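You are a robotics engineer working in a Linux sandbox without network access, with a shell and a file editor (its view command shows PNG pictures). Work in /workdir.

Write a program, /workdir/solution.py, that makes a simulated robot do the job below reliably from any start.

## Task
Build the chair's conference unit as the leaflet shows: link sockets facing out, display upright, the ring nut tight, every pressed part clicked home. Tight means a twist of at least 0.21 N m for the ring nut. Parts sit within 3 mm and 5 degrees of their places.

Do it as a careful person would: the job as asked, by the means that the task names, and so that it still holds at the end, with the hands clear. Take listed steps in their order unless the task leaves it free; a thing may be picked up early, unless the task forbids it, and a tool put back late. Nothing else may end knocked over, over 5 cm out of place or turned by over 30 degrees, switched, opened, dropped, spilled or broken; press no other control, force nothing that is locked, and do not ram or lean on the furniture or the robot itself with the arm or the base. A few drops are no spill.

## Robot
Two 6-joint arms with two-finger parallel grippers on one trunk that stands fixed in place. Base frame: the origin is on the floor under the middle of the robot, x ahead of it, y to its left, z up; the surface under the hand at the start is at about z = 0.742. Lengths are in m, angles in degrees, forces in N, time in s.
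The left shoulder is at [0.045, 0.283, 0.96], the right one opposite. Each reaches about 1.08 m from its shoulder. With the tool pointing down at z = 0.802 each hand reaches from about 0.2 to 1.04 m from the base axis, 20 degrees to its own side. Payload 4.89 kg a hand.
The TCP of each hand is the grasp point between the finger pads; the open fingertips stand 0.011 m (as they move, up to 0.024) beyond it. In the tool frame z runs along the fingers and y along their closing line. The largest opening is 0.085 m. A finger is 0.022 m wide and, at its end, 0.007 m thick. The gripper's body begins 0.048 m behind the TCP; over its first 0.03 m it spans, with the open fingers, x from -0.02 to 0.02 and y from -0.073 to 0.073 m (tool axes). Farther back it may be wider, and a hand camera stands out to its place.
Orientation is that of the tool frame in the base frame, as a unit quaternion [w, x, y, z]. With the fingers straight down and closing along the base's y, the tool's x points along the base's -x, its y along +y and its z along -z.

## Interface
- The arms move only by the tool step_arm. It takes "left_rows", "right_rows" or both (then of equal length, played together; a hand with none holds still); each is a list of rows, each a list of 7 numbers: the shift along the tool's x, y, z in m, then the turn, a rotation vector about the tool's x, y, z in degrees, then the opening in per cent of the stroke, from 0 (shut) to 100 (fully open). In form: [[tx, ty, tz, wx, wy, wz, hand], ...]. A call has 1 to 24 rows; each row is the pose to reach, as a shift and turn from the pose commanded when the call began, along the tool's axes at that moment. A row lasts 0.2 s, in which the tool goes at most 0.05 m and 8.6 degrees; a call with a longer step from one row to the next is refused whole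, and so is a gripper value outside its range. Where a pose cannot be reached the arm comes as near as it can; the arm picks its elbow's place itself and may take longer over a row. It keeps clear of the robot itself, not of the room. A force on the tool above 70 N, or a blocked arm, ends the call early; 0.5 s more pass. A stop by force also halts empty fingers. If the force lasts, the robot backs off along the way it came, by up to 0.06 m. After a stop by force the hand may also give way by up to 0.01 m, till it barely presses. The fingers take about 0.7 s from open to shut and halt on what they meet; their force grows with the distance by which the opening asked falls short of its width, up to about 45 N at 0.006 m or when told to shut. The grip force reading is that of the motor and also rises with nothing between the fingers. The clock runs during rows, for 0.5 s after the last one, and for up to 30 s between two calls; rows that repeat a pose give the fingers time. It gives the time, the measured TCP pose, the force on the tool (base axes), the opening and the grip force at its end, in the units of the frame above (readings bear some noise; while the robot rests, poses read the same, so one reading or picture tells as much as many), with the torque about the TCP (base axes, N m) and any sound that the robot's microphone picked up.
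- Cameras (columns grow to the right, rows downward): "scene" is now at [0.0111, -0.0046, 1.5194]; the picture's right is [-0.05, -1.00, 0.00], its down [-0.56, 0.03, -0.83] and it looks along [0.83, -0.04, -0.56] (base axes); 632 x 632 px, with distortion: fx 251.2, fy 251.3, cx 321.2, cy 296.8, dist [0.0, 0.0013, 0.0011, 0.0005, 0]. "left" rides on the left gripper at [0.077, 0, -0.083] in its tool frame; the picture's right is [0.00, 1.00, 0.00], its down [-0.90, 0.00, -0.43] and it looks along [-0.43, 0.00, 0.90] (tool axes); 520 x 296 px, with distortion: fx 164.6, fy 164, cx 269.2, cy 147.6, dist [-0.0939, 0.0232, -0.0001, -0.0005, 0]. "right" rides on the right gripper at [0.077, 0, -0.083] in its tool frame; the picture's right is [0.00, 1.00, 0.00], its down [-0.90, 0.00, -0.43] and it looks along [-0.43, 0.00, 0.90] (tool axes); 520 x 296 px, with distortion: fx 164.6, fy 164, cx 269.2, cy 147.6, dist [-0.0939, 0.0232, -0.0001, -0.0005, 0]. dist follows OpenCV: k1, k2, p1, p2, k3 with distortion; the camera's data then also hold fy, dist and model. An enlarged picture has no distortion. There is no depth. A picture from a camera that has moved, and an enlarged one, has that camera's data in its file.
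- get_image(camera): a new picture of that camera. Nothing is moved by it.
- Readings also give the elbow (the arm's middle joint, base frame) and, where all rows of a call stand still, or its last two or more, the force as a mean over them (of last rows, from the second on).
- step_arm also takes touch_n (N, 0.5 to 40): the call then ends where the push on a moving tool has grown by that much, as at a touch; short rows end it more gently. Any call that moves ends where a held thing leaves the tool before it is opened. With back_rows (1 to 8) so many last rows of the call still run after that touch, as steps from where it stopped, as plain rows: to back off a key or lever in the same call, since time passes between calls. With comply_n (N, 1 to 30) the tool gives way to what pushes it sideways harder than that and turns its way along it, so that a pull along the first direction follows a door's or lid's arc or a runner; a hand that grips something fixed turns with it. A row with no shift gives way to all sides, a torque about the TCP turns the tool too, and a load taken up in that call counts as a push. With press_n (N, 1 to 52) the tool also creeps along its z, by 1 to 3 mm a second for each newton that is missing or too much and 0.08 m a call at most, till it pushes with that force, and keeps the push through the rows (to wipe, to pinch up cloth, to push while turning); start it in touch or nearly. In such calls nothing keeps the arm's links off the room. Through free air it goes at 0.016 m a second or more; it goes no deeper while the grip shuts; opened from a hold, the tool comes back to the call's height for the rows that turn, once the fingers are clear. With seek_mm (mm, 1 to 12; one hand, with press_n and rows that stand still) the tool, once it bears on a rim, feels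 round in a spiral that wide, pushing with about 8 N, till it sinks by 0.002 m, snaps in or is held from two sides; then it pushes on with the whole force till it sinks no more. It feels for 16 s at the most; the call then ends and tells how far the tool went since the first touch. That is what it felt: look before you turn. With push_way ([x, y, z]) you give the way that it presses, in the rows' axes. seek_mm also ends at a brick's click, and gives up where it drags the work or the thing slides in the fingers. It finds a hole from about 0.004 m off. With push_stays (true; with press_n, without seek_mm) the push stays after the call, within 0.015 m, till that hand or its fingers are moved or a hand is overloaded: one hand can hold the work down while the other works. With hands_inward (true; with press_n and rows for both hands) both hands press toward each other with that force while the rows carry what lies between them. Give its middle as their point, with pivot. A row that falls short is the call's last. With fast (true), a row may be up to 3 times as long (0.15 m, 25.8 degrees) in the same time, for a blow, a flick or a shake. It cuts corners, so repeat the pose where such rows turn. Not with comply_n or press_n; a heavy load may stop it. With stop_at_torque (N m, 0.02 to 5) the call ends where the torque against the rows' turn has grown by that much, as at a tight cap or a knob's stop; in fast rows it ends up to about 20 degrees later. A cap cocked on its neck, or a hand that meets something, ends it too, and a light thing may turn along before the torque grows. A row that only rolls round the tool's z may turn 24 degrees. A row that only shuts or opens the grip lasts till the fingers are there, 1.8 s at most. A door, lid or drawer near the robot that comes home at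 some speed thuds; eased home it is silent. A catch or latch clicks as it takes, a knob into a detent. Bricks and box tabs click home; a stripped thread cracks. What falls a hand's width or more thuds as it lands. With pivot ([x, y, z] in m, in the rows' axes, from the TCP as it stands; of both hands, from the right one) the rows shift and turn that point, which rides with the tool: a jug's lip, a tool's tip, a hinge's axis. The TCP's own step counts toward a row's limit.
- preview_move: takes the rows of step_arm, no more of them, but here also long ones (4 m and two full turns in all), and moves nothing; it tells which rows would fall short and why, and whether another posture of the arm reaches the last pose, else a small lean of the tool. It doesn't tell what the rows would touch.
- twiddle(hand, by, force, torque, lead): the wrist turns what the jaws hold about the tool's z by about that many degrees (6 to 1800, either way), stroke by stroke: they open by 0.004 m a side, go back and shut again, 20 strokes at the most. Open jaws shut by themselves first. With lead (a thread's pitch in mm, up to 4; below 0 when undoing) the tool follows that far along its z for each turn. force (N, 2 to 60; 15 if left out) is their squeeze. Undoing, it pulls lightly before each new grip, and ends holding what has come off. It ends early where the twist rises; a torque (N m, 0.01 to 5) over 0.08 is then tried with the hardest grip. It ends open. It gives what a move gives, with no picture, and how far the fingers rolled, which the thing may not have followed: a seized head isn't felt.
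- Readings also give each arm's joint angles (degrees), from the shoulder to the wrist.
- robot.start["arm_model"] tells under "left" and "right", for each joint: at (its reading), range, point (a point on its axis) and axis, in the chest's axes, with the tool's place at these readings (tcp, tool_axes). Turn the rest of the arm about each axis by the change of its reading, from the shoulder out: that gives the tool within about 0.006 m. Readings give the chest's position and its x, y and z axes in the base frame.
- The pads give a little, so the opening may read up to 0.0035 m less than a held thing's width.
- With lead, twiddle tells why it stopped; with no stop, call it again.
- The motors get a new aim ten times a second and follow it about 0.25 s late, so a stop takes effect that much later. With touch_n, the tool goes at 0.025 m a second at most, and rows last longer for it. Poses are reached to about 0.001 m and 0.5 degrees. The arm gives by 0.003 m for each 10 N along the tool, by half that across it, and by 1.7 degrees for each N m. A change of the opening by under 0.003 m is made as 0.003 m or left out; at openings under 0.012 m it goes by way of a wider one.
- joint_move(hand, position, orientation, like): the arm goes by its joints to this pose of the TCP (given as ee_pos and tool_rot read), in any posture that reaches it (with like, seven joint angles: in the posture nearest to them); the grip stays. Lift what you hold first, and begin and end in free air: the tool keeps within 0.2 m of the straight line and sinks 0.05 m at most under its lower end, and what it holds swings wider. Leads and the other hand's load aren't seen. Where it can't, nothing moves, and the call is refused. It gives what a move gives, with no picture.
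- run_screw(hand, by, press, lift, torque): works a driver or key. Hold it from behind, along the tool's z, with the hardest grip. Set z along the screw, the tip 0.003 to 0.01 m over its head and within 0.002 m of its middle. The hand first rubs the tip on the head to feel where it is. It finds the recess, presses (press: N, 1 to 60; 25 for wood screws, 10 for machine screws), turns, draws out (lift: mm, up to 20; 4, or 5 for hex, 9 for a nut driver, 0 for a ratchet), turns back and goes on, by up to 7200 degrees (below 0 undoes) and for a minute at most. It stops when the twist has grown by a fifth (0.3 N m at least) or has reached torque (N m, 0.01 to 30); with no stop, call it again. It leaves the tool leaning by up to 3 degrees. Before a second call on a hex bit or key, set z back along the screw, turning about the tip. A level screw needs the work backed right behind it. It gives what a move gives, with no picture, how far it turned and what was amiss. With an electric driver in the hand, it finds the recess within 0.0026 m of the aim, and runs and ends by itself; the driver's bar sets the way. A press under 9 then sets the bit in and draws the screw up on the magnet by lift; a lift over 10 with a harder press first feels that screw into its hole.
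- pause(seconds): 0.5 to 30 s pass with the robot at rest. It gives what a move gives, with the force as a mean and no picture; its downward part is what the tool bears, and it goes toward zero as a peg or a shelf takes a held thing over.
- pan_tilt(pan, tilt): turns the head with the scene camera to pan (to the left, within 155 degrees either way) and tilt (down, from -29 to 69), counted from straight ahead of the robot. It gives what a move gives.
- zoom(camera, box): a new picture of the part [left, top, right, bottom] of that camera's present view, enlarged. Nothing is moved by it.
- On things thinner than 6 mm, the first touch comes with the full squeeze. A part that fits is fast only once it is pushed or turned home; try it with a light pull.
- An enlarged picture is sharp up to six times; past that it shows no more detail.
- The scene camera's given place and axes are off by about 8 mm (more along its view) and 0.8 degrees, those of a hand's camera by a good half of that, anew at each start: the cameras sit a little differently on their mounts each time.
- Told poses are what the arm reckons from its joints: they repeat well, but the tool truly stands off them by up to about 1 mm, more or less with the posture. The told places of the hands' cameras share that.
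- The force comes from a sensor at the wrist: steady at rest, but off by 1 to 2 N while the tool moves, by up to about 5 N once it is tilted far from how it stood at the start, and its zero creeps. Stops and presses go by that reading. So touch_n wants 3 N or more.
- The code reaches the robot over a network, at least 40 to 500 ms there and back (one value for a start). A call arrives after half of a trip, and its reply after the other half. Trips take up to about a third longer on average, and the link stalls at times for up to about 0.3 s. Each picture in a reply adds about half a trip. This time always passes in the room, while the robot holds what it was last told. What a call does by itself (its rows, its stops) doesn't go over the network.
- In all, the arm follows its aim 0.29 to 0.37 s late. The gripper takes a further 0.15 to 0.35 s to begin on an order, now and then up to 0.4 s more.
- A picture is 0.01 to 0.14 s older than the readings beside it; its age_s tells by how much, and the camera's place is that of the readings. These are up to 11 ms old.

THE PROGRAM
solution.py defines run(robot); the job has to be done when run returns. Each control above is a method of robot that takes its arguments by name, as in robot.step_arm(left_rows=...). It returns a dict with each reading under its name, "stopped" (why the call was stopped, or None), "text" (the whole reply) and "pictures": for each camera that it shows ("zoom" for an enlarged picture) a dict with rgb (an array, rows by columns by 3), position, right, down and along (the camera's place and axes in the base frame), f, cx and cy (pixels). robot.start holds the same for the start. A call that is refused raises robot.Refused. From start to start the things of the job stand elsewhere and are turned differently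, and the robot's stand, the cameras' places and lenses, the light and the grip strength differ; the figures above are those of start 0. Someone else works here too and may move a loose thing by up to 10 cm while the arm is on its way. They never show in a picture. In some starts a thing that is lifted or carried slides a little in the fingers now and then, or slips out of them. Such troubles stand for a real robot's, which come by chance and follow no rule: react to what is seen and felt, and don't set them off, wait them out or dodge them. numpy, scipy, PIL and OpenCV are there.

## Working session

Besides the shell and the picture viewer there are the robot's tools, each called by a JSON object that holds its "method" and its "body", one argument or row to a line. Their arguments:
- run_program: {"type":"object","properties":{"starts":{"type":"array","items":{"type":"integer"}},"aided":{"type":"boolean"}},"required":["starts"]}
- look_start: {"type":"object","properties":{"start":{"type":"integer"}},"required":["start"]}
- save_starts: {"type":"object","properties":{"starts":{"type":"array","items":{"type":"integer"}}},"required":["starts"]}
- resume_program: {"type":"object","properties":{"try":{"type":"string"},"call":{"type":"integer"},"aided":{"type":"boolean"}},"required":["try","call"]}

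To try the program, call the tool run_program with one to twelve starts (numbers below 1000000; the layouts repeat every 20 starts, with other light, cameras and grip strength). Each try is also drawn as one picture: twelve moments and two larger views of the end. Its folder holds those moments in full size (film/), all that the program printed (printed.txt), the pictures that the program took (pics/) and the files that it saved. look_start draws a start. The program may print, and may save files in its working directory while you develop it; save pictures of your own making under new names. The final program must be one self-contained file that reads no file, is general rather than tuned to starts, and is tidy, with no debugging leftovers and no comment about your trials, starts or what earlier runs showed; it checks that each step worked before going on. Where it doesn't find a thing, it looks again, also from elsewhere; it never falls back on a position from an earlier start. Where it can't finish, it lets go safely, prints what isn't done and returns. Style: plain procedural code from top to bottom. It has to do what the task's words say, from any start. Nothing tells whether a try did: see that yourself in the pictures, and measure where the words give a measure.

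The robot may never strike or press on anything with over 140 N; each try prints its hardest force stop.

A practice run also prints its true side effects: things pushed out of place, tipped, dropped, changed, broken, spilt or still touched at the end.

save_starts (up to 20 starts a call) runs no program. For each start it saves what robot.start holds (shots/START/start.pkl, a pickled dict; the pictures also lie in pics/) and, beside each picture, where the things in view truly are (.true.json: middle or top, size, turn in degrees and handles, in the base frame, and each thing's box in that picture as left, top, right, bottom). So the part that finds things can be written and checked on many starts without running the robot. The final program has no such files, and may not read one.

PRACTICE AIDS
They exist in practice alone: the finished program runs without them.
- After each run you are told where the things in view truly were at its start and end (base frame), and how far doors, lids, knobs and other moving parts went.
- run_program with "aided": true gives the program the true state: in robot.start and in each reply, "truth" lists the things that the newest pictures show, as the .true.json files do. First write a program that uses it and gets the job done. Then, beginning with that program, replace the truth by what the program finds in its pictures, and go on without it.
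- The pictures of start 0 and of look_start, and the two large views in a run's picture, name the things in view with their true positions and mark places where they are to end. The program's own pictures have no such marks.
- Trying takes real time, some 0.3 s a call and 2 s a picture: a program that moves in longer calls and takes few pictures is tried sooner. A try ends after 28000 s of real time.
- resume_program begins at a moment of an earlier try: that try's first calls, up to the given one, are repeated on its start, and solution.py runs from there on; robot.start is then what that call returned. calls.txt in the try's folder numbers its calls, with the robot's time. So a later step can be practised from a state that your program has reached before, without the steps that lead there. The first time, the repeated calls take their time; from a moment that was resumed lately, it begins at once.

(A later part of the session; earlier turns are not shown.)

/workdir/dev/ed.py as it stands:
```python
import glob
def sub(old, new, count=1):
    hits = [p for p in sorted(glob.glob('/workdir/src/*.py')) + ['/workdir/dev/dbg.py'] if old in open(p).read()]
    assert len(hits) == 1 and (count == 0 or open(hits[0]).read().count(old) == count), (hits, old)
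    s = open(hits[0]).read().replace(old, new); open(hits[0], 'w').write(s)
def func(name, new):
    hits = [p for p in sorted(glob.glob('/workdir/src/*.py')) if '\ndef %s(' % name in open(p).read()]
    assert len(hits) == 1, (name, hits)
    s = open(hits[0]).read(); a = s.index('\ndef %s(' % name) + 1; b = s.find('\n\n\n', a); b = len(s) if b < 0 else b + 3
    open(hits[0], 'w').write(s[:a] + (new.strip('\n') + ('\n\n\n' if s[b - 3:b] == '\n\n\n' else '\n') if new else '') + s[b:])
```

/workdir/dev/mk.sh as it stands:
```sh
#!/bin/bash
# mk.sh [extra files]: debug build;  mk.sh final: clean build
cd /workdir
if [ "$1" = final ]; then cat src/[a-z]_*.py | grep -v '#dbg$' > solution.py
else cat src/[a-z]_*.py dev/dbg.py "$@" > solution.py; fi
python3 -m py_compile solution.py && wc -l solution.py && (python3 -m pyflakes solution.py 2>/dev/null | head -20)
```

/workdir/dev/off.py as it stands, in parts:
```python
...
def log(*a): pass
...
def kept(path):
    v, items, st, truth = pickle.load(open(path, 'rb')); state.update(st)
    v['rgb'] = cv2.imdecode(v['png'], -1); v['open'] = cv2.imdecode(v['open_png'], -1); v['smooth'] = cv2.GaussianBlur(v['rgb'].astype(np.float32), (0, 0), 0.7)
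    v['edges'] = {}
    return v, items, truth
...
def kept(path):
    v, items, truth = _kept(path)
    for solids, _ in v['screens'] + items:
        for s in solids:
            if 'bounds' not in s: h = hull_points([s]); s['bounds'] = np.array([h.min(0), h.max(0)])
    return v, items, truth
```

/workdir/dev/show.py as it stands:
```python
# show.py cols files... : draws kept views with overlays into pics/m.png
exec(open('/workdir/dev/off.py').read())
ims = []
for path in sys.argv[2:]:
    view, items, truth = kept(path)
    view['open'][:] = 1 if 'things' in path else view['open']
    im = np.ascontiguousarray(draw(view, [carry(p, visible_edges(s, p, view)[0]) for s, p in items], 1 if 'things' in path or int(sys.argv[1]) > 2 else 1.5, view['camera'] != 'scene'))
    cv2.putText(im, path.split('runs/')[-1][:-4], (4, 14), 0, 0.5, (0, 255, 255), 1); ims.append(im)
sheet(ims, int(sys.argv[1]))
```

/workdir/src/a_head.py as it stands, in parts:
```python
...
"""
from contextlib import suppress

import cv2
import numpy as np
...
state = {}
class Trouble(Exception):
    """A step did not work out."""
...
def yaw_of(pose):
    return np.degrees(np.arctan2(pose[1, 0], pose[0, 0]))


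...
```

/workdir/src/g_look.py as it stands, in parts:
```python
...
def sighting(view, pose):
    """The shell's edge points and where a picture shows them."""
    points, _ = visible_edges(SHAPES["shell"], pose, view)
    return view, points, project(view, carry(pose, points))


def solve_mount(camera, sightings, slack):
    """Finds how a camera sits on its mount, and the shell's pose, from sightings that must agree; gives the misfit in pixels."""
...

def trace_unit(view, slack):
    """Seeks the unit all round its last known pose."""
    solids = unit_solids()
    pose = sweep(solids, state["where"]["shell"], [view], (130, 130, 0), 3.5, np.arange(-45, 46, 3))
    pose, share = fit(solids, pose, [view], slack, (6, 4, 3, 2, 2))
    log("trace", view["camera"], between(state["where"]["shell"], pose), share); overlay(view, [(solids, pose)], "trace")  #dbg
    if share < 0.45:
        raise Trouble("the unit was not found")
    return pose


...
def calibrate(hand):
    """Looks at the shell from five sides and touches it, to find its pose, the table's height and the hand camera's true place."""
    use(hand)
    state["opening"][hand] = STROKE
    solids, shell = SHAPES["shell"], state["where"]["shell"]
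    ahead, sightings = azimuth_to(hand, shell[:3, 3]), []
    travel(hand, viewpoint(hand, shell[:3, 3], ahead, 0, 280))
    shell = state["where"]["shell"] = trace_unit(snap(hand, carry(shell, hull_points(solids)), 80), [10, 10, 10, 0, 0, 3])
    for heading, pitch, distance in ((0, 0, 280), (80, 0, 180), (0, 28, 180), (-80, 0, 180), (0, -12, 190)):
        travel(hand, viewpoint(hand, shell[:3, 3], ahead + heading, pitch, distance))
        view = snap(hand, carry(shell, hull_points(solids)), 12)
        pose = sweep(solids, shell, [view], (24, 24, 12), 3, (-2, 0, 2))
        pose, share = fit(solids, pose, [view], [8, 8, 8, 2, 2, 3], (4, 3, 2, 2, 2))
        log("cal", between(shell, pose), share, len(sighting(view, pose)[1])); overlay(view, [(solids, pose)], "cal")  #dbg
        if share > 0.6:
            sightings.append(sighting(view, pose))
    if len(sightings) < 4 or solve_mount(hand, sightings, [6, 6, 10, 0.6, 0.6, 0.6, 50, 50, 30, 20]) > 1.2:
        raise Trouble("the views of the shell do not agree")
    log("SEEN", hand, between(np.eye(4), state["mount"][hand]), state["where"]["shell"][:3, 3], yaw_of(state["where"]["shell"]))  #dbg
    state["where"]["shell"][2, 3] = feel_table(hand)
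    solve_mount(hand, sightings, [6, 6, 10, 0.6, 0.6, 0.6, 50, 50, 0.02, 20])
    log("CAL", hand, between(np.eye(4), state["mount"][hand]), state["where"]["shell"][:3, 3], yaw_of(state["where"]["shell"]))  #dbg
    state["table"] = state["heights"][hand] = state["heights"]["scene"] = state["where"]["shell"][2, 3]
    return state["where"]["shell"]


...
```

```bash
cd /workdir && sed -n 1,70p runs/034_start407/log.txt | cut -c1-200; grep -n -B8 -A8 "fell short" runs/034_start407/log.txt | cut -c1-220; grep -E "SEEN|CAL|FELT| cal " runs/034_start3*/log.txt | cut -c1-200
```

```text
  13   16.4 trace left [21.03  3.29 -2.27 -0.   -0.    0.87] 0.85
  15   20.8 cal [-0.07 -0.1   0.11 -0.31 -0.37 -0.14] 0.87 1232
  17   25.2 cal [-5.27  2.25 -0.13  0.13 -0.02 -0.2 ] 0.81 1181
  20   30.8 cal [-0.65  0.91  1.23 -0.38 -0.63 -0.36] 0.84 1094
  23   36.4 cal [-2.04 -4.86 -0.36 -1.02 -0.1  -0.24] 0.84 1127
  26   41.9 cal [-0.51 -0.2  -0.34 -0.38 -0.22 -0.17] 0.86 1207
  26   41.9 SEEN left [ 2.11 -1.44 -2.85 -0.09  0.28  0.44] [841.26 384.61 741.7 ] -81.78
  29   48.8   push [0.36 0.03 8.78] [ 0.5  0.1 -0.5] [-0.36 -0.03  0.22]
  30   50.0   push [ 0.06 -0.27  6.08] [ 0.5  0.4 -0.1] [-0.17  0.26 -0.08]
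  31   51.1   push [ 0.06 -0.07  3.18] [ 0.   0.2 -0.3] [-0.19  0.15 -0.02]
  32   52.3   push [ 0.06 -0.07  2.68] [-1.2 -0.2  3.8] [-0.21  0.17 -2.44]
  33   53.4   push [ 0.06 -0.07  2.68] [-1.6  0.1  5.8] [-0.51  0.12 -3.72]
  33   53.4 FELT left 0 -0.32 741.37
  34   55.0 CAL left [ 2.11 -1.67 -2.6  -0.11  0.28  0.43] [841.27 384.61 741.37] -81.78
  43   59.6 trace scene [-15.7   -5.51   3.82  -0.     0.    -0.31] 0.88
  46   72.3 trace right [ 3.72 -1.    2.54  0.   -0.   -0.04] 0.82
  48   76.8 cal [-0.06 -0.58  0.58  0.49 -0.45 -0.2 ] 0.82 1117
  50   81.3 cal [-3.    5.63  0.47  0.54  0.43 -0.14] 0.79 740
  53   86.9 cal [ 0.09 -0.13 -1.34  0.72 -0.35 -0.18] 0.80 1034
  56   92.5 cal [-4.72 -5.36 -2.49 -0.14  0.27  2.09] 0.77 730
  59   97.7 cal [ 0.05 -0.41 -1.53  0.75 -0.32 -0.2 ] 0.82 1032
  59   97.7 TROUBLE the views of the shell do not agree
  60   97.7 TRUTH []
  74  115.5 trace left [21.44  2.4  -1.55 -0.   -0.    0.83] 0.82
  76  119.8 cal [-0.41 -0.1  -0.09 -0.31 -0.4  -0.06] 0.86 1234
  78  123.8 cal [-5.39  2.24  0.12  0.14  0.01 -0.13] 0.80 1180
  81  129.4 cal [-0.58  1.21  0.93 -0.41 -0.63 -0.32] 0.86 1091
  84  135.0 cal [-1.65 -5.21 -1.69 -0.38 -1.09  0.25] 0.75 1142
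  87  140.7 cal [-0.89 -0.38 -0.56 -0.42 -0.25 -0.1 ] 0.84 1206
  87  140.7 SEEN left [ 2.79 -1.18 -3.59 -0.05  0.07  0.43] [840.93 384.41 742.15] -81.79
  90  147.5   push [ 0.2  -0.27  8.82] [ 0.2  0.1 -0.1] [-0.2   0.27  0.18]
  91  148.7   push [ 0.2  -0.07  6.12] [ 0.   0.1 -0.1] [-0.26  0.15  0.04]
  92  149.8   push [0.3  0.33 3.62] [-0.3  0.   0.1] [-0.42 -0.22 -0.3 ]
  93  151.0   push [0.4  0.33 2.12] [-0.8 -0.2  2.7] [-0.61 -0.32 -1.56]
  94  152.1   push [0.5  0.33 2.12] [-1.6 -0.1  5.7] [-0.91 -0.37 -3.28]
  94  152.1 FELT left 0 -0.88 741.27
  95  153.7 CAL left [ 2.82 -1.8  -2.9  -0.11  0.07  0.42] [840.96 384.41 741.27] -81.79
 104  158.2 trace scene [-15.85  -5.22   3.96  -0.     0.    -0.3 ] 0.88
 107  169.1 trace right [ 3.75 -0.99  2.7   0.   -0.   -0.02] 0.81
 109  173.4 cal [-0.   -0.22  0.56  0.53 -0.38 -0.19] 0.81 1117
 111  177.8 cal [-3.11  6.08  0.77  0.51  0.45 -0.17] 0.78 752
 114  183.0 cal [-0.12  0.13 -1.39  0.74 -0.34 -0.2 ] 0.81 1034
 117  188.6 cal [-6.46 -3.51 -3.04 -0.05 -0.23  0.1 ] 0.80 735
 120  193.8 cal [ 0.1   0.07 -1.46  0.78 -0.33 -0.21] 0.81 1031
 120  193.8 SEEN right [ 2.54  2.43  4.4   0.23 -0.02  0.6 ] [841.54 385.71 742.85] -82.19
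 120  193.8 CAL right [ 2.52  0.82  4.95  0.19 -0.02  0.6 ] [841.49 385.67 741.27] -82.20
 120  193.8 THINGS missing [] {'shell': (841, 385, -82), 'cover': (777, 631, -73), 'leaflet': (1055, 285, -68), 'board': (628, 536, -49), 'gooseneck': (665, 188, 20), 'display': (530, 655, -98), 'driv
 123  200.5 TAKE driver left 5 25 25 6.46
 128  215.2 seen [-0.04  2.4   0.    0.   -0.   -0.  ] 0.88 T-
 131  222.1 shut 45.60 42.70 [-0.03 -0.21  0.16 -0.04 -0.   -0.18]
 132  222.1 gripped [-0.38 -0.79  0.33 -0.3  -0.74 -0.  ] 0.86 slide 0.58 0.30 T-
 135  227.7 in hand [-0.12 -0.14  0.27 -0.15 -0.06 -0.  ] 0.85 slide 0.22 0.15 T-
 136  227.7 unit [ 1.04 -0.32  0.43  0.01 -0.05  0.16] 0.83
 137  229.9 hover [ 0.27  0.15 -0.41 -0.23 -0.23  0.32]
 138  231.7   push [-0.14 -0.43 12.26] [0.2 0.1 0.4] [ 0.14  0.43 -0.76]
 139  232.8   push [-0.34 -0.13  8.26] [0.  0.4 0. ] [ 0.38  0.26 -0.76]
 140  234.0   push [ 0.06 -0.03  4.06] [0.3 0.1 0.1] [ 0.08  0.2  -0.56]
 141  235.1   push [0.16 0.27 0.06] [ 0.   0.  -0.1] [-0.03 -0.09 -0.56]
 142  236.3   push [ 0.16  0.37 -0.04] [-1.4  0.   7.5] [-0.08 -0.28 -4.46]
 143  237.4   push [ 0.06  0.37 -0.04] [ 0.4  0.  10.6] [-0.33 -0.28 -6.66]
 143  237.4 peck 0 -0.04 
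 147  242.3 unit [-0.2   0.18 -0.2   0.   -0.04 -0.03] 0.90
 148  242.3 SEATED driver [ 0.49 -0.52  0.63  0.32 -0.19 -0.  ] 0.90 T-
 151  246.7 TAKE ballast left 2 10 10 1.06
 153  249.8 seen [ 0.81  0.43 -0.   -0.   -0.    0.25] 0.80 T-
 156  256.8 shut 48.00 43.30 [-0.53  0.16 -0.07 -0.12  0.09  0.18]
 157  256.8 gripped [-1.32 -0.08  0.04  0.41 -0.18  0.14] 0.74 slide 1.35 0.41 T-
 160  261.6 in hand [0.62 0.1  0.01 0.07 0.05 0.16] 0.82 slide 0.63 0.07 T-
 161  261.6 unit [-0.01 -0.18  0.63 -0.   -0.04  0.16] 0.81
 162  263.8 hover [ 0.05 -0.16  0.15 -0.27 -0.03 -0.08]
155- 277  415.8 peck 0 4.83 
156- 277  415.8   push [ 0.77 -0.6   4.83] [-0.9 -0.4 10.9] [-1.19  0.55 -5.29]
157- 278  417.0   push [ 0.37 -0.    3.83] [-3.3  1.3 15.5] [-1.02 -0.15 -8.29]
158- 279  418.1   push [0.47 0.1  2.53] [-1.9  0.2 21.5] [ -1.94   0.08 -10.99]
159- 280  419.3 ! heard: snap None
160- 280  419.3   push [ 0.77 -0.   -0.57] [-2.   0.  22.6] [ -2.72   0.23 -11.89]
161- 286  428.3 TAKE cover left 0 0 0 1.20
162- 288  431.6 seen [ 1.74 -2.02  0.    0.   -0.    0.57] 0.85 T-
163: 290  436.6 TROUBLE the left arm fell short
164- 291  436.6 TRUTH []
165- 295  446.2 off aim [-0.61 -0.35  3.7   0.02  0.36  0.09]
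166- 304  447.8 trace scene [-0.55  0.67 -0.   -0.   -0.   -0.46] 0.85
167- 304  447.8 THINGS missing [] {'shell': (841, 385, -82), 'cover': (862, 617, -74), 'leaflet': (1055, 285, -68), 'gooseneck': (665, 188, 20), 'grille': (826, 131, -89), 'foam': (958, 99, -89), 'red key': (762, -15, -7
168- 310  465.3 ROUND cover [862.76 617.4  754.02] 199.30
169- 310  465.3 lies [(0, 742, 0.95, 657), (0, 741, 0.47, -52)]
170- 310  465.3 INSPECT cover [862.76 617.4  754.02] [861.29 614.91 754.49] 0.25 0.95 []
171- 310  465.3 TAKE cover left 1 5 5 1.38
runs/034_start307/log.txt:  15   22.1 cal [-0.01 -0.11  0.55 -0.51 -0.33 -0.03] 0.89 1232
runs/034_start307/log.txt:  17   26.7 cal [-5.45  1.8   0.7   0.19 -0.11 -0.04] 0.85 1186
runs/034_start307/log.txt:  20   32.5 cal [-1.45 -1.94  1.32 -0.46 -0.32 -0.15] 0.88 1107
runs/034_start307/log.txt:  23   38.3 cal [-1.55 -4.16  0.47 -0.97  0.2  -0.14] 0.90 1144
runs/034_start307/log.txt:  26   44.1 cal [-0.71  1.4   0.17 -0.5  -0.22 -0.05] 0.88 1194
runs/034_start307/log.txt:  26   44.1 SEEN left [ 0.93 -4.96  2.94 -0.22  0.5   0.16] [841.48 385.54 742.06] -81.70
runs/034_start307/log.txt:  33   55.8 FELT left 0 -0.79 741.27
runs/034_start307/log.txt:  34   57.3 CAL left [ 0.95 -5.54  3.55 -0.29  0.5   0.14] [841.52 385.53 741.27] -81.69
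runs/034_start307/log.txt:  48   79.1 cal [ 0.01 -0.11  0.86 -0.24 -0.56 -0.13] 0.84 1111
runs/034_start307/log.txt:  50   83.8 cal [-0.81  2.01  2.61  0.72 -0.12 -0.18] 0.84 730
runs/034_start307/log.txt:  53   89.2 cal [-0.37 -0.14  1.11 -0.15 -0.67 -0.26] 0.86 1020
runs/034_start307/log.txt:  56   95.0 cal [-2.53  1.47 -0.5  -0.33  0.31  0.04] 0.84 695
runs/034_start307/log.txt:  59  100.5 cal [-0.63  1.43  0.77 -0.23 -0.58 -0.17] 0.84 1017
runs/034_start307/log.txt:  59  100.5 SEEN right [-0.27  1.62 -0.05 -0.43 -0.02  0.45] [841.01 386.33 741.77] -82.02
runs/034_start307/log.txt:  59  100.5 CAL right [-0.27  1.11  0.13 -0.44 -0.02  0.45] [841.   386.32 741.27] -82.02
runs/034_start317/log.txt:  15   25.6 cal [-0.08  0.44 -0.04 -0.35  0.36  0.  ] 0.84 1233
runs/034_start317/log.txt:  17   29.8 cal [ 5.19 -0.37  0.35 -0.65 -0.17 -0.03] 0.79 1169
runs/034_start317/log.txt:  20   35.7 cal [ 0.41  2.29 -0.78 -0.35  0.18 -0.04] 0.82 1107
runs/034_start317/log.txt:  23   41.6 cal [ 0.87  5.86 -0.07 -0.15  0.08 -0.12] 0.85 1128
runs/034_start317/log.txt:  26   47.5 cal [ 0.3   0.45  1.01 -0.39  0.37 -0.17] 0.79 1178
runs/034_start317/log.txt:  26   47.5 SEEN left [-2.11  2.51 -1.03 -0.34 -0.14 -0.05] [763.1  388.45 742.55] -78.78
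runs/034_start317/log.txt:  33   59.4 FELT left 0 -0.88 741.67
runs/034_start317/log.txt:  34   61.0 CAL left [-2.1   1.91 -0.32 -0.4  -0.15 -0.06] [763.13 388.44 741.67] -78.78
runs/034_start317/log.txt:  48   84.1 cal [ 0.07 -0.56  0.83 -0.48 -0.41 -0.14] 0.85 1152
runs/034_start317/log.txt:  50   88.8 cal [-4.48 -5.91  3.45  0.12 -0.63 -0.14] 0.86 902
runs/034_start317/log.txt:  53   94.8 cal [-1.03  0.02  2.96 -0.56 -0.32 -0.16] 0.88 1072
runs/034_start317/log.txt:  56  100.7 cal [ 6.72 -2.4   4.33 -0.2   0.79  0.4 ] 0.87 735
runs/034_start317/log.txt:  59  106.6 cal [-0.77 -0.08  2.66 -0.59 -0.36 -0.16] 0.88 1079
runs/034_start317/log.txt:  59  106.6 SEEN right [ 1.59 -2.24 -6.31 -0.6   0.24 -0.3 ] [762.73 388.72 742.75] -78.60
runs/034_start317/log.txt:  59  106.6 CAL right [ 1.59 -3.32 -5.86 -0.63  0.24 -0.3 ] [762.64 388.62 741.67] -78.61
```

```bash
cd /workdir && ls runs/034_start407 | grep -E "v_00(4|5)|v_01(0|1|2)"; sed -n 14,23p runs/033_start307/log.txt | cut -c1-200; python3 dev/show.py 3 runs/034_start407/v_00{48,50,53,56,59}_cal* runs/034_start407/v_0117_cal*
```

```text
v_0043_trace.pkl
v_0046_trace.pkl
v_0048_cal.pkl
v_0050_cal.pkl
v_0053_cal.pkl
v_0056_cal.pkl
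v_0059_cal.pkl
v_0104_trace.pkl
v_0107_trace.pkl
v_0109_cal.pkl
v_0111_cal.pkl
v_0114_cal.pkl
v_0117_cal.pkl
v_0120_cal.pkl
v_0120_things.pkl
v_0123_before.pkl
v_0128_takedriver.pkl
  34   57.1 CAL left [ 0.79 -5.43  3.6  -0.26  0.53  0.19] [841.5  385.57 741.27] -81.72
  43   61.8 trace scene [12.08 25.54 -4.14  0.    0.   -1.78] 0.85
  46   74.1 trace right [ 0.51 -2.14 -3.24 -0.   -0.    0.09] 0.86
  48   78.7 cal [-0.05 -0.12  0.42 -0.26 -0.56 -0.15] 0.84 1109
  50   83.3 cal [ 0.23  1.72  2.95  0.51 -0.1  -0.13] 0.83 731
  53   89.1 cal [  3.58 -24.77   1.06  -0.26  -0.62  -0.54] 0.87 1038
  56   94.9 cal [  1.47 -24.47  -0.48  -0.53   0.42  -0.17] 0.86 747
  59  100.5 cal [  3.43 -24.75   1.22  -0.32  -0.62  -0.55] 0.84 1037
  59  100.5 TROUBLE the views of the shell do not agree
  60  100.5 TRUTH []
```

View /workdir/pics/m.png

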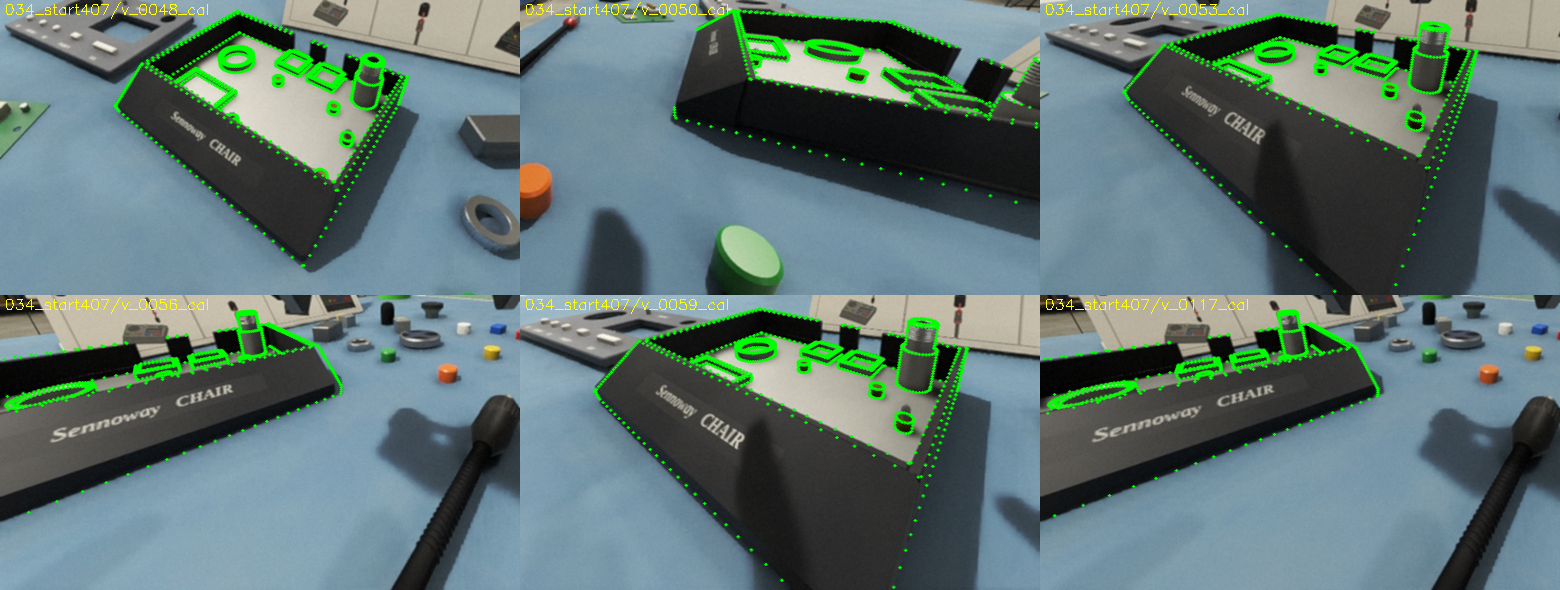

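```bash
cd /workdir && cat dev/dbg.py && cat src/e_eye.py && ls dev
```

```text
# ---------------------------------------------------------------- debug only
import pickle, time, os
np.set_printoptions(precision=2, suppress=True, linewidth=250)
TN = {"unit shell": "shell", "steel ballast": "ballast", "main board": "board", "link socket block": "socket", "loudspeaker driver": "driver",
      "top cover": "cover", "display module": "display", "ring nut": "nut", "speaker grille": "grille", "green vote key": "green key",
      "yellow vote key": "yellow key", "orange vote key": "orange key", "blue priority key": "blue key", "red talk key": "red key", "volume knob": "knob",
      "short gooseneck": "gooseneck", "foam windshield": "foam"}
DBG = {"calls": 0, "n": 0}
_call = call
def call(control, **arguments):
    DBG["calls"] += 1
    reply = _call(control, **arguments)
    if reply["stopped"] and "left the tool" in reply["stopped"]:
        h = state["hand"]; log("SLIP", tool(h)[:3, 3], reply["stopped"], gap(h)); print("SLIP", state["load"] and state["load"]["name"], tool(h)[:3, 3])
    return reply
def log(*a):
    with open("log.txt", "a") as f:
        f.write("%4d %6.1f " % (DBG["calls"], state["last"]["time_s"]) + " ".join("%.2f" % x if isinstance(x, float) else "%.1f%+.1fj" % (x.real, x.imag) if isinstance(x, complex) else str(x) for x in a) + "\n")
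def trues(name):
    return [t for t in state["last"].get("truth", []) if TN.get(t["name"]) == kind(name)]
def true_off(name, pose):
    """true centre minus modelled centre in the part's axes, and yaw"""
    c = carry(pose, hull_points(SHAPES[kind(name)])); l = hull_points(SHAPES[kind(name)]); mid = carry(pose, (l.min(axis=0) + l.max(axis=0)) / 2)
    ts = sorted(trues(name), key=lambda t: np.linalg.norm(1000 * np.array(t["centre"]) - mid))
    if not ts: return "T-"
    t = ts[0]; d = 1000 * np.array(t["centre"]) - mid; d[2] = 1000 * t["foot_top_z"][0] - c[:, 2].min()
    return "T%s top %.1f yaw %.0f" % (np.round(d @ pose[:3, :3], 1), 1000 * t["foot_top_z"][1] - c[:, 2].max(), 0 if name in ANY_WAY else (t["yaw"] - yaw_of(pose) + 180) % 360 - 180)
def true_seat(name, hand=None):
    if hand: return ""
    return true_off(name, seat_of(name))
def true_nut(hand):
    if "truth" not in state["last"] or not os.path.exists("/workdir/dev/NUT"): return ""
    call("zoom", camera=hand, box=[220, 120, 320, 176])
    return [(t["foot_top_z"][0], t["yaw"]) for t in trues("nut")]
def keep(view, items, tag):
    v = {k: view[k] for k in ("camera", "told", "tool", "f", "centre", "screens")}
    v["png"] = cv2.imencode(".png", view["rgb"])[1]; v["open_png"] = cv2.imencode(".png", view["open"])[1]
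    pickle.dump((v, items, {k: state[k] for k in ("mount", "table", "where", "built", "load", "shoulder", "hand")}, state["last"].get("truth")), open("v_%s.pkl" % tag, "wb"))
def overlay(view, items, tag):
    DBG["n"] += 1
    keep(view, items, "%04d_%s" % (DBG["calls"], tag.replace(" ", "")))
def log_things(view):
    missing = [n for n in list(SEATS) + ["leaflet"] if n not in state["where"] and n not in state["built"]]
    log("THINGS missing", missing, {n: (int(p[0, 3]), int(p[1, 3]), int(yaw_of(p))) for n, p in state["where"].items()}, state.pop("dbg", None))
    if missing and not state["doubted"]: print("missing", missing)
    overlay(view, [(SHAPES[kind(n)], p) for n, p in state["where"].items()], "things")
def photo():
    h = state["hand"]
    p = call("zoom", camera=h, box=[110, 20, 430, 202])["pictures"]["zoom"]
    overlay(view_of(h, p), [], "trouble")
    log("TRUTH", [(TN.get(t["name"]), t["centre"], t["foot_top_z"], t["yaw"]) for t in state["last"].get("truth", []) if t["name"] in TN])
def dump():
    pickle.dump({k: v for k, v in state.items() if k not in ("robot", "last", "overview", "lens", "first sight")}, open("state_%04d.pkl" % DBG["calls"], "wb"))
def final_report():
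    print("t=%.0f calls=%d cpu=%.0f" % (state["last"]["time_s"], DBG["calls"], time.process_time()))
# ---------------------------------------------------------------- pictures and fitting

def raw_pixels(hand, points):
    """Where points fall in a hand camera's whole, distorted picture."""
    lens = state["lens"][hand]
    seen = local(tool(hand) @ CAMERA @ state["mount"][hand], points)
    flat = seen[:, :2] / np.maximum(seen[:, 2:], 20)
    square = np.minimum((flat ** 2).sum(axis=1, keepdims=True), 4)
    return flat * (1 + lens["dist"][0] * square + lens["dist"][1] * square ** 2) * lens["f"] + [lens["cx"], lens["cy"]]


def snap(hand, points, margin):
    """An enlarged picture from a hand's camera that takes in the points and a margin around them."""
    points = (points[:, None] + margin * np.vstack([np.eye(3), -np.eye(3)])).reshape(-1, 3)
    size = np.array(state["lens"][hand]["rgb"].shape[1::-1], float)
    pixels = np.clip(raw_pixels(hand, points), 0, size)
    half = np.clip((np.ptp(pixels, axis=0) / size).max(), 1 / 6, 1) * size / 2
    middle = np.clip((pixels.min(axis=0) + pixels.max(axis=0)) / 2, half, size - half)
    view = view_of(hand, enlarged(hand, np.r_[middle - half, middle + half]))
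    for solid in gripper_solids(gap(hand)):
        if solid["shapes"][0, 0] == 0:
            hide(view, carry(view["tool"], hull_points([solid])))
    return view


def enlarged(camera, window):
    return call("zoom", camera=camera, box=[float(v) for v in window])["pictures"]["zoom"]


def view_of(camera, picture):
    """A picture with its camera's data, a mask of what is open to view, and the solids that screen other things."""
    told = shift(*(1000 * np.array(picture["position"])))
    told[:3, :3] = Rotation.from_matrix(np.c_[picture["right"], picture["down"], picture["along"]]).as_matrix()
    return {"camera": camera, "told": told, "tool": told @ np.linalg.inv(CAMERA), "f": picture["f"],
            "centre": np.array([picture["cx"], picture["cy"]]), "rgb": picture["rgb"],
            "smooth": cv2.GaussianBlur(picture["rgb"].astype(np.float32), (0, 0), 0.7),
            "open": np.pad(np.ones(np.subtract(picture["rgb"].shape[:2], 4), np.uint8), 2), "screens": [], "edges": {}}


def eye(view):
    return view["told"] @ state["mount"][view["camera"]]


def project(view, points):
    seen = local(eye(view), points)
    return seen[..., :2] / np.maximum(seen[..., 2:], 5) * view["f"] + view["centre"]


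def hide(view, points):
    """Marks the part of a picture that the convex hull of the points covers."""
    hull = cv2.convexHull(np.clip(project(view, points), -20000, 20000).astype(np.int32))
    cv2.fillConvexPoly(view["open"], hull, 0)


def pixel_values(image, pixels):
    """The image at the nearest pixels; zero outside it."""
    u, v = np.rint(pixels[..., 0]).astype(int), np.rint(pixels[..., 1]).astype(int)
    inside = (u >= 2) & (v >= 2) & (u < image.shape[1] - 2) & (v < image.shape[0] - 2)
    values = image[np.where(inside, v, 0), np.where(inside, u, 0)]
    values[~inside] = 0
    return values


def linearise(view, pose, points, tangents):
    """Pixels and normals of edge points, and how the pixels follow the part's pose."""
    relative = np.linalg.inv(eye(view)) @ pose
    seen = carry(relative, points)
    depth = np.maximum(seen[:, 2], 5)
    lens = np.zeros((len(seen), 2, 3))
    lens[:, 0, 0] = lens[:, 1, 1] = 1
    lens[:, :, 2] = -seen[:, :2] / depth[:, None]
    lens *= view["f"] / depth[:, None, None]
    in_part = lens @ relative[:3, :3]
    follow = np.concatenate([in_part, np.radians(np.cross(points[:, None], in_part))], axis=2)
    along = np.einsum("nij,nj->ni", in_part, tangents)
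    along /= np.linalg.norm(along, axis=1, keepdims=True) + 1e-9
    return seen[:, :2] / depth[:, None] * view["f"] + view["centre"], np.c_[along[:, 1], -along[:, 0]], follow


def visible_edges(solids, pose, view):
    """Points and tangents, in the solids' frame, on the edges that the picture can show."""
    camera = eye(view)[:3, 3]
    lines = edges(solids, local(pose, camera))
    lines = lines[pixel_values(view["open"], project(view, carry(pose, lines[:, :3]))) > 0]
    for screen, place in [(solids, pose)] + view["screens"]:
        lines = lines[in_sight(screen, local(place, carry(pose, lines[:, :3])), local(place, camera))]
    return lines[:, :3], lines[:, 3:]


def edge_maps(view, blur):
    """For eight directions, how plainly an edge runs near each pixel, between 0 and 255."""
    blur = float(np.clip(round(blur), 1, 8))
    if blur not in view["edges"]:
        power, angle = np.zeros((2, *view["open"].shape), np.float32)
        for channel in range(3):
            dx, dy = (cv2.Sobel(view["smooth"][..., channel], cv2.CV_32F, *axis, scale=1 / 8) for axis in ((1, 0), (0, 1)))
            np.arctan2(dy, dx, out=angle, where=dx ** 2 + dy ** 2 > power)
            power = np.maximum(power, dx ** 2 + dy ** 2)
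        plain = 255 * power / (power + 16) * view["open"]
        maps = view["edges"][blur] = np.zeros((*plain.shape, 8), np.uint8)
        for k in range(8):
            maps[..., k] = cv2.GaussianBlur(plain * cv2.pow(np.cos(angle - k * np.pi / 8), 8), (0, 0), 0.7 * blur)
    return view["edges"][blur]


def edge_scores(solids, pose, view, grid, step):
    """How well the solids' edges match those in the picture, for each shift of the grid."""
    points, tangents = visible_edges(solids, pose, view)
    if len(points) < 12:
        return np.zeros(len(grid))
    keep = np.linspace(0, len(points) - 1, min(len(points), 250)).astype(int)
    _, normals, follow = linearise(view, pose, points[keep], tangents[keep])
    maps = edge_maps(view, 0.6 * step * np.median(np.linalg.norm(follow[:, :, :3], axis=(1, 2))) / 1.4)
    bins = np.rint(np.arctan2(normals[:, 1], normals[:, 0]) * 8 / np.pi).astype(int) % 8
    scores = []
    for shifts in np.array_split(grid, len(grid) // 500 + 1):
        pixels = np.rint(project(view, carry(pose, points[keep]) + shifts[:, None])).astype(int)
        u, v = np.clip(pixels[..., 0], 0, maps.shape[1] - 1), np.clip(pixels[..., 1], 0, maps.shape[0] - 1)
        scores.append((maps[v, u, bins] * (u == pixels[..., 0]) * (v == pixels[..., 1])).mean(axis=1))
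    return np.concatenate(scores)


def best_of(entries):
    return max(entries, key=lambda entry: entry[0])


def lattice(spans, step):
    axes = [np.arange(-(span // step), span // step + 1) * step for span in spans]
    return np.stack(np.meshgrid(*axes), axis=-1).reshape(-1, 3).astype(float)


def best_shift(solids, pose, views, grid, step):
    """Of a grid of shifts, the one whose edges match best: its score and the shifted pose."""
    scores = sum(edge_scores(solids, pose, view, grid, step) for view in views)
    return scores.max(), shift(*grid[scores.argmax()]) @ pose


def sweep(solids, pose, views, spans, step, yaws=(0,)):
    """Tries a grid of shifts, and turns about the vertical; gives the pose whose edges match best."""
    tries = [best_shift(solids, spun(solids, pose, yaw * UP), views, lattice(spans, step), step) for yaw in yaws]
    return best_of([(0, pose)] + tries)[1]


def nearest_edges(view, pixels, normals, reach):
    """Distance along each normal to the likeliest edge within reach, and that edge's contrast."""
    steps = np.arange(-reach - 1, reach + 1.01, 0.5)
    line = pixels[:, None] + steps[:, None] * normals[:, None]
    side = np.c_[-normals[:, 1], normals[:, 0]][:, None]
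    colours = sum(cv2.remap(view["smooth"], (line + k * side).astype(np.float32), None, cv2.INTER_LINEAR,
                            borderMode=cv2.BORDER_REPLICATE) for k in (-1.5, 0, 1.5)) / 3
    slope = np.linalg.norm(colours[:, 2:] - colours[:, :-2], axis=2)
    before, here, after, steps = slope[:, :-2], slope[:, 1:-1], slope[:, 2:], steps[2:-2]
    merit = np.where((here >= after) & (here > before), np.sqrt(here) * np.exp(-(steps / reach) ** 2), 0)
    row, best = np.arange(len(pixels)), merit.argmax(axis=1)
    before, here, after = before[row, best], here[row, best], after[row, best]
    distance = steps[best] + 0.25 * (before - after) / np.minimum(before - 2 * here + after, -1e-6)
    contrast = np.where(merit.max(axis=1) > 0, here, 0)
    return np.where(contrast > 3, distance, reach), np.where(contrast > 3, contrast, 0)


def edge_misfits(view, pose, points, tangents, reach):
    """For each edge point: how it follows the pose across its edge, how far off that edge is found, and its contrast."""
    pixels, normals, follow = linearise(view, pose, points, tangents)
    return np.column_stack([np.einsum("ni,nij->nj", normals, follow), *nearest_edges(view, pixels, normals, reach)])


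def fit(solids, pose, views, slack, reaches=(6, 4, 3, 2, 2)):
    """Refines a pose until the solids' edges lie on those in the pictures.

    slack tells how far the pose may be expected to shift along, and turn about, the base's axes; reaches how many
    pixels far each round seeks. Gives the pose and the share of the edges that were found.
    """
    start = pose
    stiffness = np.kron(np.eye(2), pose[:3, :3]) / np.maximum(slack, 1e-3)[:, None]
    prior = stiffness.T @ stiffness
    shown = [(view, *visible_edges(solids, pose, view)) for view in views]
    shown = [entry for entry in shown if len(entry[1]) >= 12]
    if not shown:
        return pose, 0.0
    for reach in reaches:
        table = np.vstack([edge_misfits(view, pose, points, tangents, reach) for view, points, tangents in shown])
        rows, distances, contrasts, change = table[:, :6], table[:, 6], table[:, 7], np.zeros(6)
        for _ in range(6):
            weights = 0.2 * np.minimum(1, contrasts / 15) ** 2 / (1 + ((distances - rows @ change) / (0.3 * reach)) ** 2)
            change = np.linalg.solve(rows.T @ (rows * weights[:, None]) + prior,
                                     rows.T @ (weights * distances) - prior @ between(start, pose))
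        pose = pose @ twist(change)
    return pose, float(np.mean((np.abs(distances - rows @ change) < 1.2) & (contrasts > 0)))


base0.py
bias.py
check.py
clicks.py
crop.py
dbg.py
ds.py
e1.py
ed.py
ends.py
geo.py
held.py
ik_test.py
lay.py
mk.sh
mont.py
mounts.pkl
nutview.py
off.py
plans20.pkl
plans30.pkl
r1.py
r2.py
r3.py
r4.py
reachall.py
rect.py
res.py
shellfit.pkl
show.py
stats.py
t1.py
t10.py
t11.py
t12.py
t13.py
t14.py
t15.py
t16.py
t17.py
t18.py
t19.py
t2.py
t20.py
t21.py
t22.py
t23.py
t24.py
t25.py
t26.py
t27.py
t28.py
t29.py
t3.py
t30.py
t31.py
t32.py
t33.py
t34.py
t4.py
t5.py
t6.py
t7.py
t8.py
t9.py
tr.sh
where.pkl
x1.py
x2.py
x3.py
x4.py
x5.py
x6.py
x7.py
x_common.py
x_ops.py
```

```bash
cd /workdir && cat dev/off.py && python3 - <<'EOF'
exec(open('dev/ed.py').read())
sub('''    if len(sightings) < 4 or solve_mount(hand, sightings, [6, 6, 10, 0.6, 0.6, 0.6, 50, 50, 30, 20]) > 1.2:
        raise Trouble("the views of the shell do not agree")
''','''    sightings = agreeing(hand, sightings)
''')
sub('''def trace_unit(view, slack):''','''def agreeing(hand, sightings):
    """Solves a hand camera's mount from all sightings, or else from the four that agree best; gives those that were used."""
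    def misfit(chosen):
        return solve_mount(hand, chosen, [6, 6, 10, 0.6, 0.6, 0.6, 50, 50, 30, 20])

    if len(sightings) > 4 and misfit(sightings) > 1.2:
        log("DISAGREE", misfit(sightings), [misfit(four) for four in combinations(sightings, 4)])  #dbg
        sightings = min(combinations(sightings, 4), key=misfit)
    if len(sightings) < 4 or misfit(sightings) > 1.2:
        raise Trouble("the views of the shell do not agree")
    return sightings


def trace_unit(view, slack):''')
sub('''from contextlib import suppress
''','''from contextlib import suppress
from itertools import combinations
''')
EOF
bash dev/mk.sh
```

```text
# offline helpers
import json, pickle, glob, sys
exec(''.join(open(n).read() for n in sorted(glob.glob('/workdir/src/[a-z]_*.py'))))
np.set_printoptions(precision=2, suppress=True, linewidth=200)
def loadview(path, camera):
    j = json.load(open(path.replace('.png', '.json')))
    j['rgb'] = cv2.imread(path)[:, :, ::-1].copy()
    return mkview(j, camera)
def mkview(j, camera): return view_of(camera, j)
def log(*a): pass
def draw(view, ptsets, k=2, flip=True):
    im = cv2.resize(view['rgb'], None, fx=k, fy=k, interpolation=cv2.INTER_CUBIC)
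    for pts, col in zip(ptsets, ((0, 255, 0), (255, 0, 255), (255, 255, 0), (255, 0, 0)) * 9):
        for u, v in project(view, pts):
            if abs(u) < 5000 and abs(v) < 5000: cv2.circle(im, (int((u * k + (k - 1) / 2) * 16), int((v * k + (k - 1) / 2) * 16)), 16, col, -1, cv2.LINE_AA, 4)
    return im[::-1, ::-1, ::-1] if flip else im[:, :, ::-1]
def sheet(ims, cols, path='/workdir/pics/m.png'):
    h, w = max(i.shape[0] for i in ims), max(i.shape[1] for i in ims)
    W = np.zeros((h * ((len(ims) + cols - 1) // cols), w * cols, 3), np.uint8)
    for n, i in enumerate(ims): W[h * (n // cols):h * (n // cols) + i.shape[0], w * (n % cols):w * (n % cols) + i.shape[1]] = i
    cv2.imwrite(path, W)
def survey():
    P = pickle.load(open('/workdir/runs/005_start0/pics.pkl', 'rb'))
    state.update(pickle.load(open('/workdir/runs/006_start0/state_222.pkl', 'rb')))
    return P
def levels_fit(solids, pose, views, slack, reach=(4, 3, 2, 2), give=0.7):
    """per level dz and dr"""
    import copy
    solids = copy.deepcopy(solids)
    pieces = [(p, i) for s in solids for p in (s, *s['holes']) for i in range(len(p['z']))]
    total = np.zeros(6 + 3 * len(pieces) + 3 * len(views))
    for rc in reach:
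        R, D, C = [], [], []
        for vi, v in enumerate(views):
            pts, tan = visible_edges(solids, pose, v)
            if len(pts) < 5: continue
            pix, nrm, bp, bc = linearise(v, pose, pts, tan)
            d, c = nearest_edges(v, pix, nrm, rc)
            row = np.einsum('ni,nij->nj', nrm, bp)
            ex = np.zeros((len(pts), 3 * len(pieces)))
            for k, (p, i) in enumerate(pieces):
                o = outside(p, pts)
                on = (np.abs(o) < 0.05) & (pts[:, 2] >= p['z'][0] - .01) & (pts[:, 2] <= p['z'][-1] + .01)
                w = np.interp(pts[:, 2], p['z'], np.eye(len(p['z']))[i]) * on
                n = np.c_[(outside(p, pts + [.01, 0, 0]) - o) / .01, (outside(p, pts + [0, .01, 0]) - o) / .01]
                sh = p['shapes'][i]; rnd = max(sh[2], sh[3]) < 2 * sh[4] + .01
                ex[:, 3 * k] = w * row[:, 2]
                if rnd: ex[:, 3 * k + 1] = w * (n * row[:, :2]).sum(1) / 2
                else:
                    ex[:, 3 * k + 1] = w * np.sign(pts[:, 0] - sh[0]) * row[:, 0] / 2; ex[:, 3 * k + 2] = w * np.sign(pts[:, 1] - sh[1]) * row[:, 1] / 2
            ev = np.zeros((len(pts), 3 * len(views))); ev[:, 3 * vi:3 * vi + 3] = np.einsum('ni,nij->nj', nrm, bc)[:, :3]
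            R.append(np.c_[row, ex, ev]); D.append(d); C.append(c)
        R, D, C = np.vstack(R), np.concatenate(D), np.concatenate(C)
        ch = robust_step(R, D, C, rc, total, np.r_[np.maximum(slack, 1e-4), np.full(3 * len(pieces), give), np.full(3 * len(views), 1.5)])
        for vi, v in enumerate(views): v['told'] = v['told'] @ shift(*ch[6 + 3 * len(pieces) + 3 * vi:][:3])
        total += ch; pose = pose @ twist(ch[:6])
        for k, (p, i) in enumerate(pieces):
            sh = p['shapes'][i]; rnd = max(sh[2], sh[3]) < 2 * sh[4] + .01
            dz, a, b = ch[6 + 3 * k:9 + 3 * k]; p['z'][i] += dz
            sh += [0, 0, a, a, a / 2] if rnd else [0, 0, a, b, 0]
    last = None
    for k, (p, i) in enumerate(pieces):
        if p is not last: print('\n   ', p['shapes'][0, :2], end=' ')
        last = p
        print('(%.1f: %.1f %.1f n%d)' % (p['z'][i], *p['shapes'][i, 2:4], ((np.abs(R[:, 7 + 3 * k]) + np.abs(R[:, 8 + 3 * k]) > 0) & (np.abs(D) < 1.2)).sum()), end=' ')
    print('\n    share', np.mean((np.abs(D) < 1.2) & (C > 0)), pose[:3, 3], yaw_of(pose))
    return solids, pose
def show(solids, pose, views, k=1.2, gamma=0.7):
    return [draw(dict(v, rgb=(255 * (v['rgb'] / 255.) ** gamma).astype(np.uint8)), [carry(pose, visible_edges(solids, pose, v)[0])], k, v['camera'] != 'scene') for v in views]

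def overlay(*a): pass
def kept(path):
    v, items, st, truth = pickle.load(open(path, 'rb')); state.update(st)
    v['rgb'] = cv2.imdecode(v['png'], -1); v['open'] = cv2.imdecode(v['open_png'], -1); v['smooth'] = cv2.GaussianBlur(v['rgb'].astype(np.float32), (0, 0), 0.7)
    v['edges'] = {}
    return v, items, truth
_kept = kept
def kept(path):
    v, items, truth = _kept(path)
    for solids, _ in v['screens'] + items:
        for s in solids:
            if 'bounds' not in s: h = hull_points([s]); s['bounds'] = np.array([h.min(0), h.max(0)])
    return v, items, truth
1942 solution.py
```

```bash
cd /workdir && cat > dev/t35.py <<'EOF'
exec(open('/workdir/dev/off.py').read())
import os
from multiprocessing import Pool
def one(run):
    out = []
    files = sorted(glob.glob(run + '/v_*_cal.pkl'))
    for k in range(0, len(files) - 4, 5):
        S = []
        for f in files[k:k + 5]:
            v, items, _ = kept(f); S.append(sighting(v, items[0][1]))
        hand = v['camera']
        if len({s[0]['camera'] for s in S}) > 1: break
        sl = [6, 6, 10, 0.6, 0.6, 0.6, 50, 50, 30, 20]
        m = solve_mount(hand, S, sl); p5 = state['where']['shell'].copy()
        line = '%s %s %.2f' % (os.path.basename(run), hand, m)
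        if m > 0.7:
            line += ' ' + str(np.array([solve_mount(hand, four, sl) for four in combinations(S, 4)]))
            try:
                agreeing(hand, S); line += ' ok ' + str(state['where']['shell'][:3, 3]) + ' %.2f' % yaw_of(state['where']['shell']) + ' all5 ' + str(p5[:3, 3])
            except Trouble: line += ' TROUBLE'
        out.append((m, line))
    return out
R = sum(Pool(6).map(one, sorted(glob.glob('/workdir/runs/02[4-7]_*') + glob.glob('/workdir/runs/03[1-4]_*'))), [])
print(len(R), np.percentile([m for m, _ in R], [10, 50, 90, 95]))
for m, l in R:
    if m > 0.7: print(l)
EOF
export OMP_NUM_THREADS=1; nproc; time python3 dev/t35.py
```

```text
1
139 [0.22 0.28 0.75 0.99]
024_start105 left 0.96 [0.26 1.04 0.93 1.04 0.94] ok [823.26  94.42 741.93] -91.90 all5 [823.26  94.42 741.92]
024_start106 left 12.22 [11.57 10.04 12.44  9.75  6.99] TROUBLE
025_start110 left 7.48 [7.17 7.75 8.38 5.99 5.71] TROUBLE
025_start112 left 0.76 [0.81 0.19 0.77 0.74 0.8 ] ok [920.43 111.68 741.31] -106.32 all5 [920.43 111.68 741.31]
026_start118 left 0.88 [0.92 0.15 0.87 0.82 0.97] ok [870.39 231.59 742.13] -79.72 all5 [870.39 231.59 742.13]
026_start118 right 1.38 [1.48 1.   1.45 0.42 1.15] ok [871.68 231.35 740.9 ] -79.59 all5 [871.48 232.1  747.12]
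026_start118 left 0.94 [1.02 0.24 0.85 0.8  1.04] ok [870.42 231.53 742.34] -79.65 all5 [870.42 231.53 742.34]
026_start6639 right 0.75 [0.81 0.26 0.73 0.58 0.79] ok [901.72  12.44 743.47] -87.18 all5 [901.72  12.44 743.46]
027_start158 right 0.92 [0.96 0.71 0.95 0.19 0.74] ok [870.69 231.95 744.93] -80.32 all5 [870.69 231.95 744.93]
032_start135 right 5.90 [5.04 4.88 6.27 4.75 0.48] ok [898.35 171.36 743.85] -91.74 all5 [899.88 172.47 766.94]
032_start204 left 14.77 [15.12  9.7   9.72  9.28 14.68] TROUBLE
033_start305 left 0.82 [0.84 0.3  0.79 0.79 0.89] ok [822.15  94.15 742.13] -92.47 all5 [822.15  94.15 742.13]
033_start307 right 2.70 [2.99 2.03 2.35 1.92 1.78] TROUBLE
033_start307 right 0.88 [0.9  0.88 0.9  0.3  0.95] ok [815.81 380.03 746.22] -81.88 all5 [815.8  380.02 746.18]
034_start407 right 1.32 [1.44 0.26 1.43 1.34 1.43] ok [841.86 385.76 741.79] -82.35 all5 [840.44 386.24 742.12]
real	0m11.770s
user	0m21.795s
sys	0m0.824s
```

```bash
cd /workdir && python3 - <<'EOF'
exec(open('dev/ed.py').read())
sub('if len(sightings) > 4 and misfit(sightings) > 1.2:','if len(sightings) > 4 and misfit(sightings) > 0.55:')
EOF
sed -i 's/m > 0.7/m > 0.42/g' dev/t35.py; export OMP_NUM_THREADS=1; python3 dev/t35.py; python3 dev/show.py 3 runs/034_start407/v_0050_cal* runs/034_start407/v_0111_cal* $(ls runs/024_start105/v_*_cal.pkl | sed -n 5p) $(ls runs/025_start112/v_*_cal.pkl | sed -n 4p) $(ls runs/026_start118/v_*_cal.pkl | sed -n '4p;7p')
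```

```text
139 [0.22 0.28 0.75 0.99]
024_start105 left 0.96 [0.26 1.04 0.93 1.04 0.94] ok [823.26  94.47 742.21] -92.11 all5 [823.26  94.42 741.92]
024_start106 left 12.22 [11.57 10.04 12.44  9.75  6.99] TROUBLE
024_start107 right 0.47 [0.42 0.35 0.5  0.46 0.49] ok [842.34 384.96 744.66] -82.16 all5 [842.34 384.96 744.64]
025_start110 left 7.48 [7.17 7.75 8.38 5.99 5.71] TROUBLE
025_start112 left 0.76 [0.81 0.19 0.77 0.74 0.8 ] ok [920.79 111.35 740.77] -106.54 all5 [920.43 111.68 741.31]
025_start113 right 0.42 [0.45 0.3  0.45 0.3  0.47] ok [893.04  45.49 743.35] -93.43 all5 [893.04  45.49 743.35]
026_start118 left 0.88 [0.92 0.15 0.87 0.82 0.97] ok [870.95 231.86 742.52] -79.62 all5 [870.39 231.59 742.13]
026_start118 right 1.38 [1.48 1.   1.45 0.42 1.15] ok [871.68 231.35 740.9 ] -79.59 all5 [871.48 232.1  747.12]
026_start118 left 0.94 [1.02 0.24 0.85 0.8  1.04] ok [871.06 231.78 742.73] -79.49 all5 [870.42 231.53 742.34]
026_start118 right 0.46 [0.49 0.16 0.49 0.44 0.46] ok [871.52 231.51 743.24] -79.76 all5 [871.52 231.5  743.23]
026_start4507 right 0.42 [0.41 0.28 0.41 0.41 0.42] ok [842.11 385.53 745.32] -82.23 all5 [842.11 385.53 745.32]
026_start6639 right 0.75 [0.81 0.26 0.73 0.58 0.79] ok [901.79  13.08 743.14] -87.46 all5 [901.72  12.44 743.46]
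027_start127 right 0.60 [0.66 0.21 0.66 0.57 0.65] ok [840.68 386.01 742.61] -82.04 all5 [841.17 385.67 743.27]
027_start135 right 0.50 [0.54 0.22 0.52 0.41 0.53] ok [881.84 155.52 742.63] -91.61 all5 [881.84 155.52 742.62]
027_start158 right 0.92 [0.96 0.71 0.95 0.19 0.74] ok [870.82 232.15 742.09] -79.49 all5 [870.69 231.95 744.93]
031_start204 left 0.65 [0.61 0.63 0.25 0.63 0.71] ok [871.71 144.53 737.63] -82.69 all5 [871.84 144.36 743.78]
031_start214 right 0.45 [0.47 0.42 0.46 0.18 0.46] ok [889.74 -30.33 743.41] -104.35 all5 [889.74 -30.33 743.41]
031_start239 right 0.58 [0.6  0.47 0.59 0.31 0.63] ok [902.33  11.58 742.43] -87.78 all5 [902.11  11.59 742.77]
031_start248 right 0.43 [0.47 0.25 0.42 0.28 0.33] ok [889.42  97.18 742.95] -71.31 all5 [889.42  97.18 742.95]
032_start135 right 5.90 [5.04 4.88 6.27 4.75 0.48] ok [898.35 171.36 743.85] -91.74 all5 [899.88 172.47 766.94]
032_start204 left 14.77 [15.12  9.7   9.72  9.28 14.68] TROUBLE
033_start302 right 0.58 [0.6  0.35 0.62 0.41 0.58] ok [849.64 134.38 743.16] -100.45 all5 [849.77 134.6  742.72]
033_start305 left 0.82 [0.84 0.3  0.79 0.79 0.89] ok [822.64  94.33 742.5 ] -92.40 all5 [822.15  94.15 742.13]
033_start307 right 2.70 [2.99 2.03 2.35 1.92 1.78] TROUBLE
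033_start307 right 0.88 [0.9  0.88 0.9  0.3  0.95] ok [816.43 379.05 742.82] -82.24 all5 [815.8  380.02 746.18]
033_start318 right 0.47 [0.47 0.39 0.45 0.37 0.47] ok [870.14 232.42 743.47] -79.68 all5 [870.13 232.42 743.46]
034_start307 right 0.49 [0.4  0.42 0.39 0.47 0.52] ok [841.01 386.33 741.8 ] -82.02 all5 [841.01 386.33 741.77]
034_start407 right 1.32 [1.44 0.26 1.43 1.34 1.43] ok [841.86 385.76 741.79] -82.35 all5 [840.44 386.24 742.12]
034_start407 left 0.58 [0.59 0.25 0.61 0.58 0.64] ok [841.17 384.43 742.15] -81.84 all5 [840.93 384.41 742.15]
```

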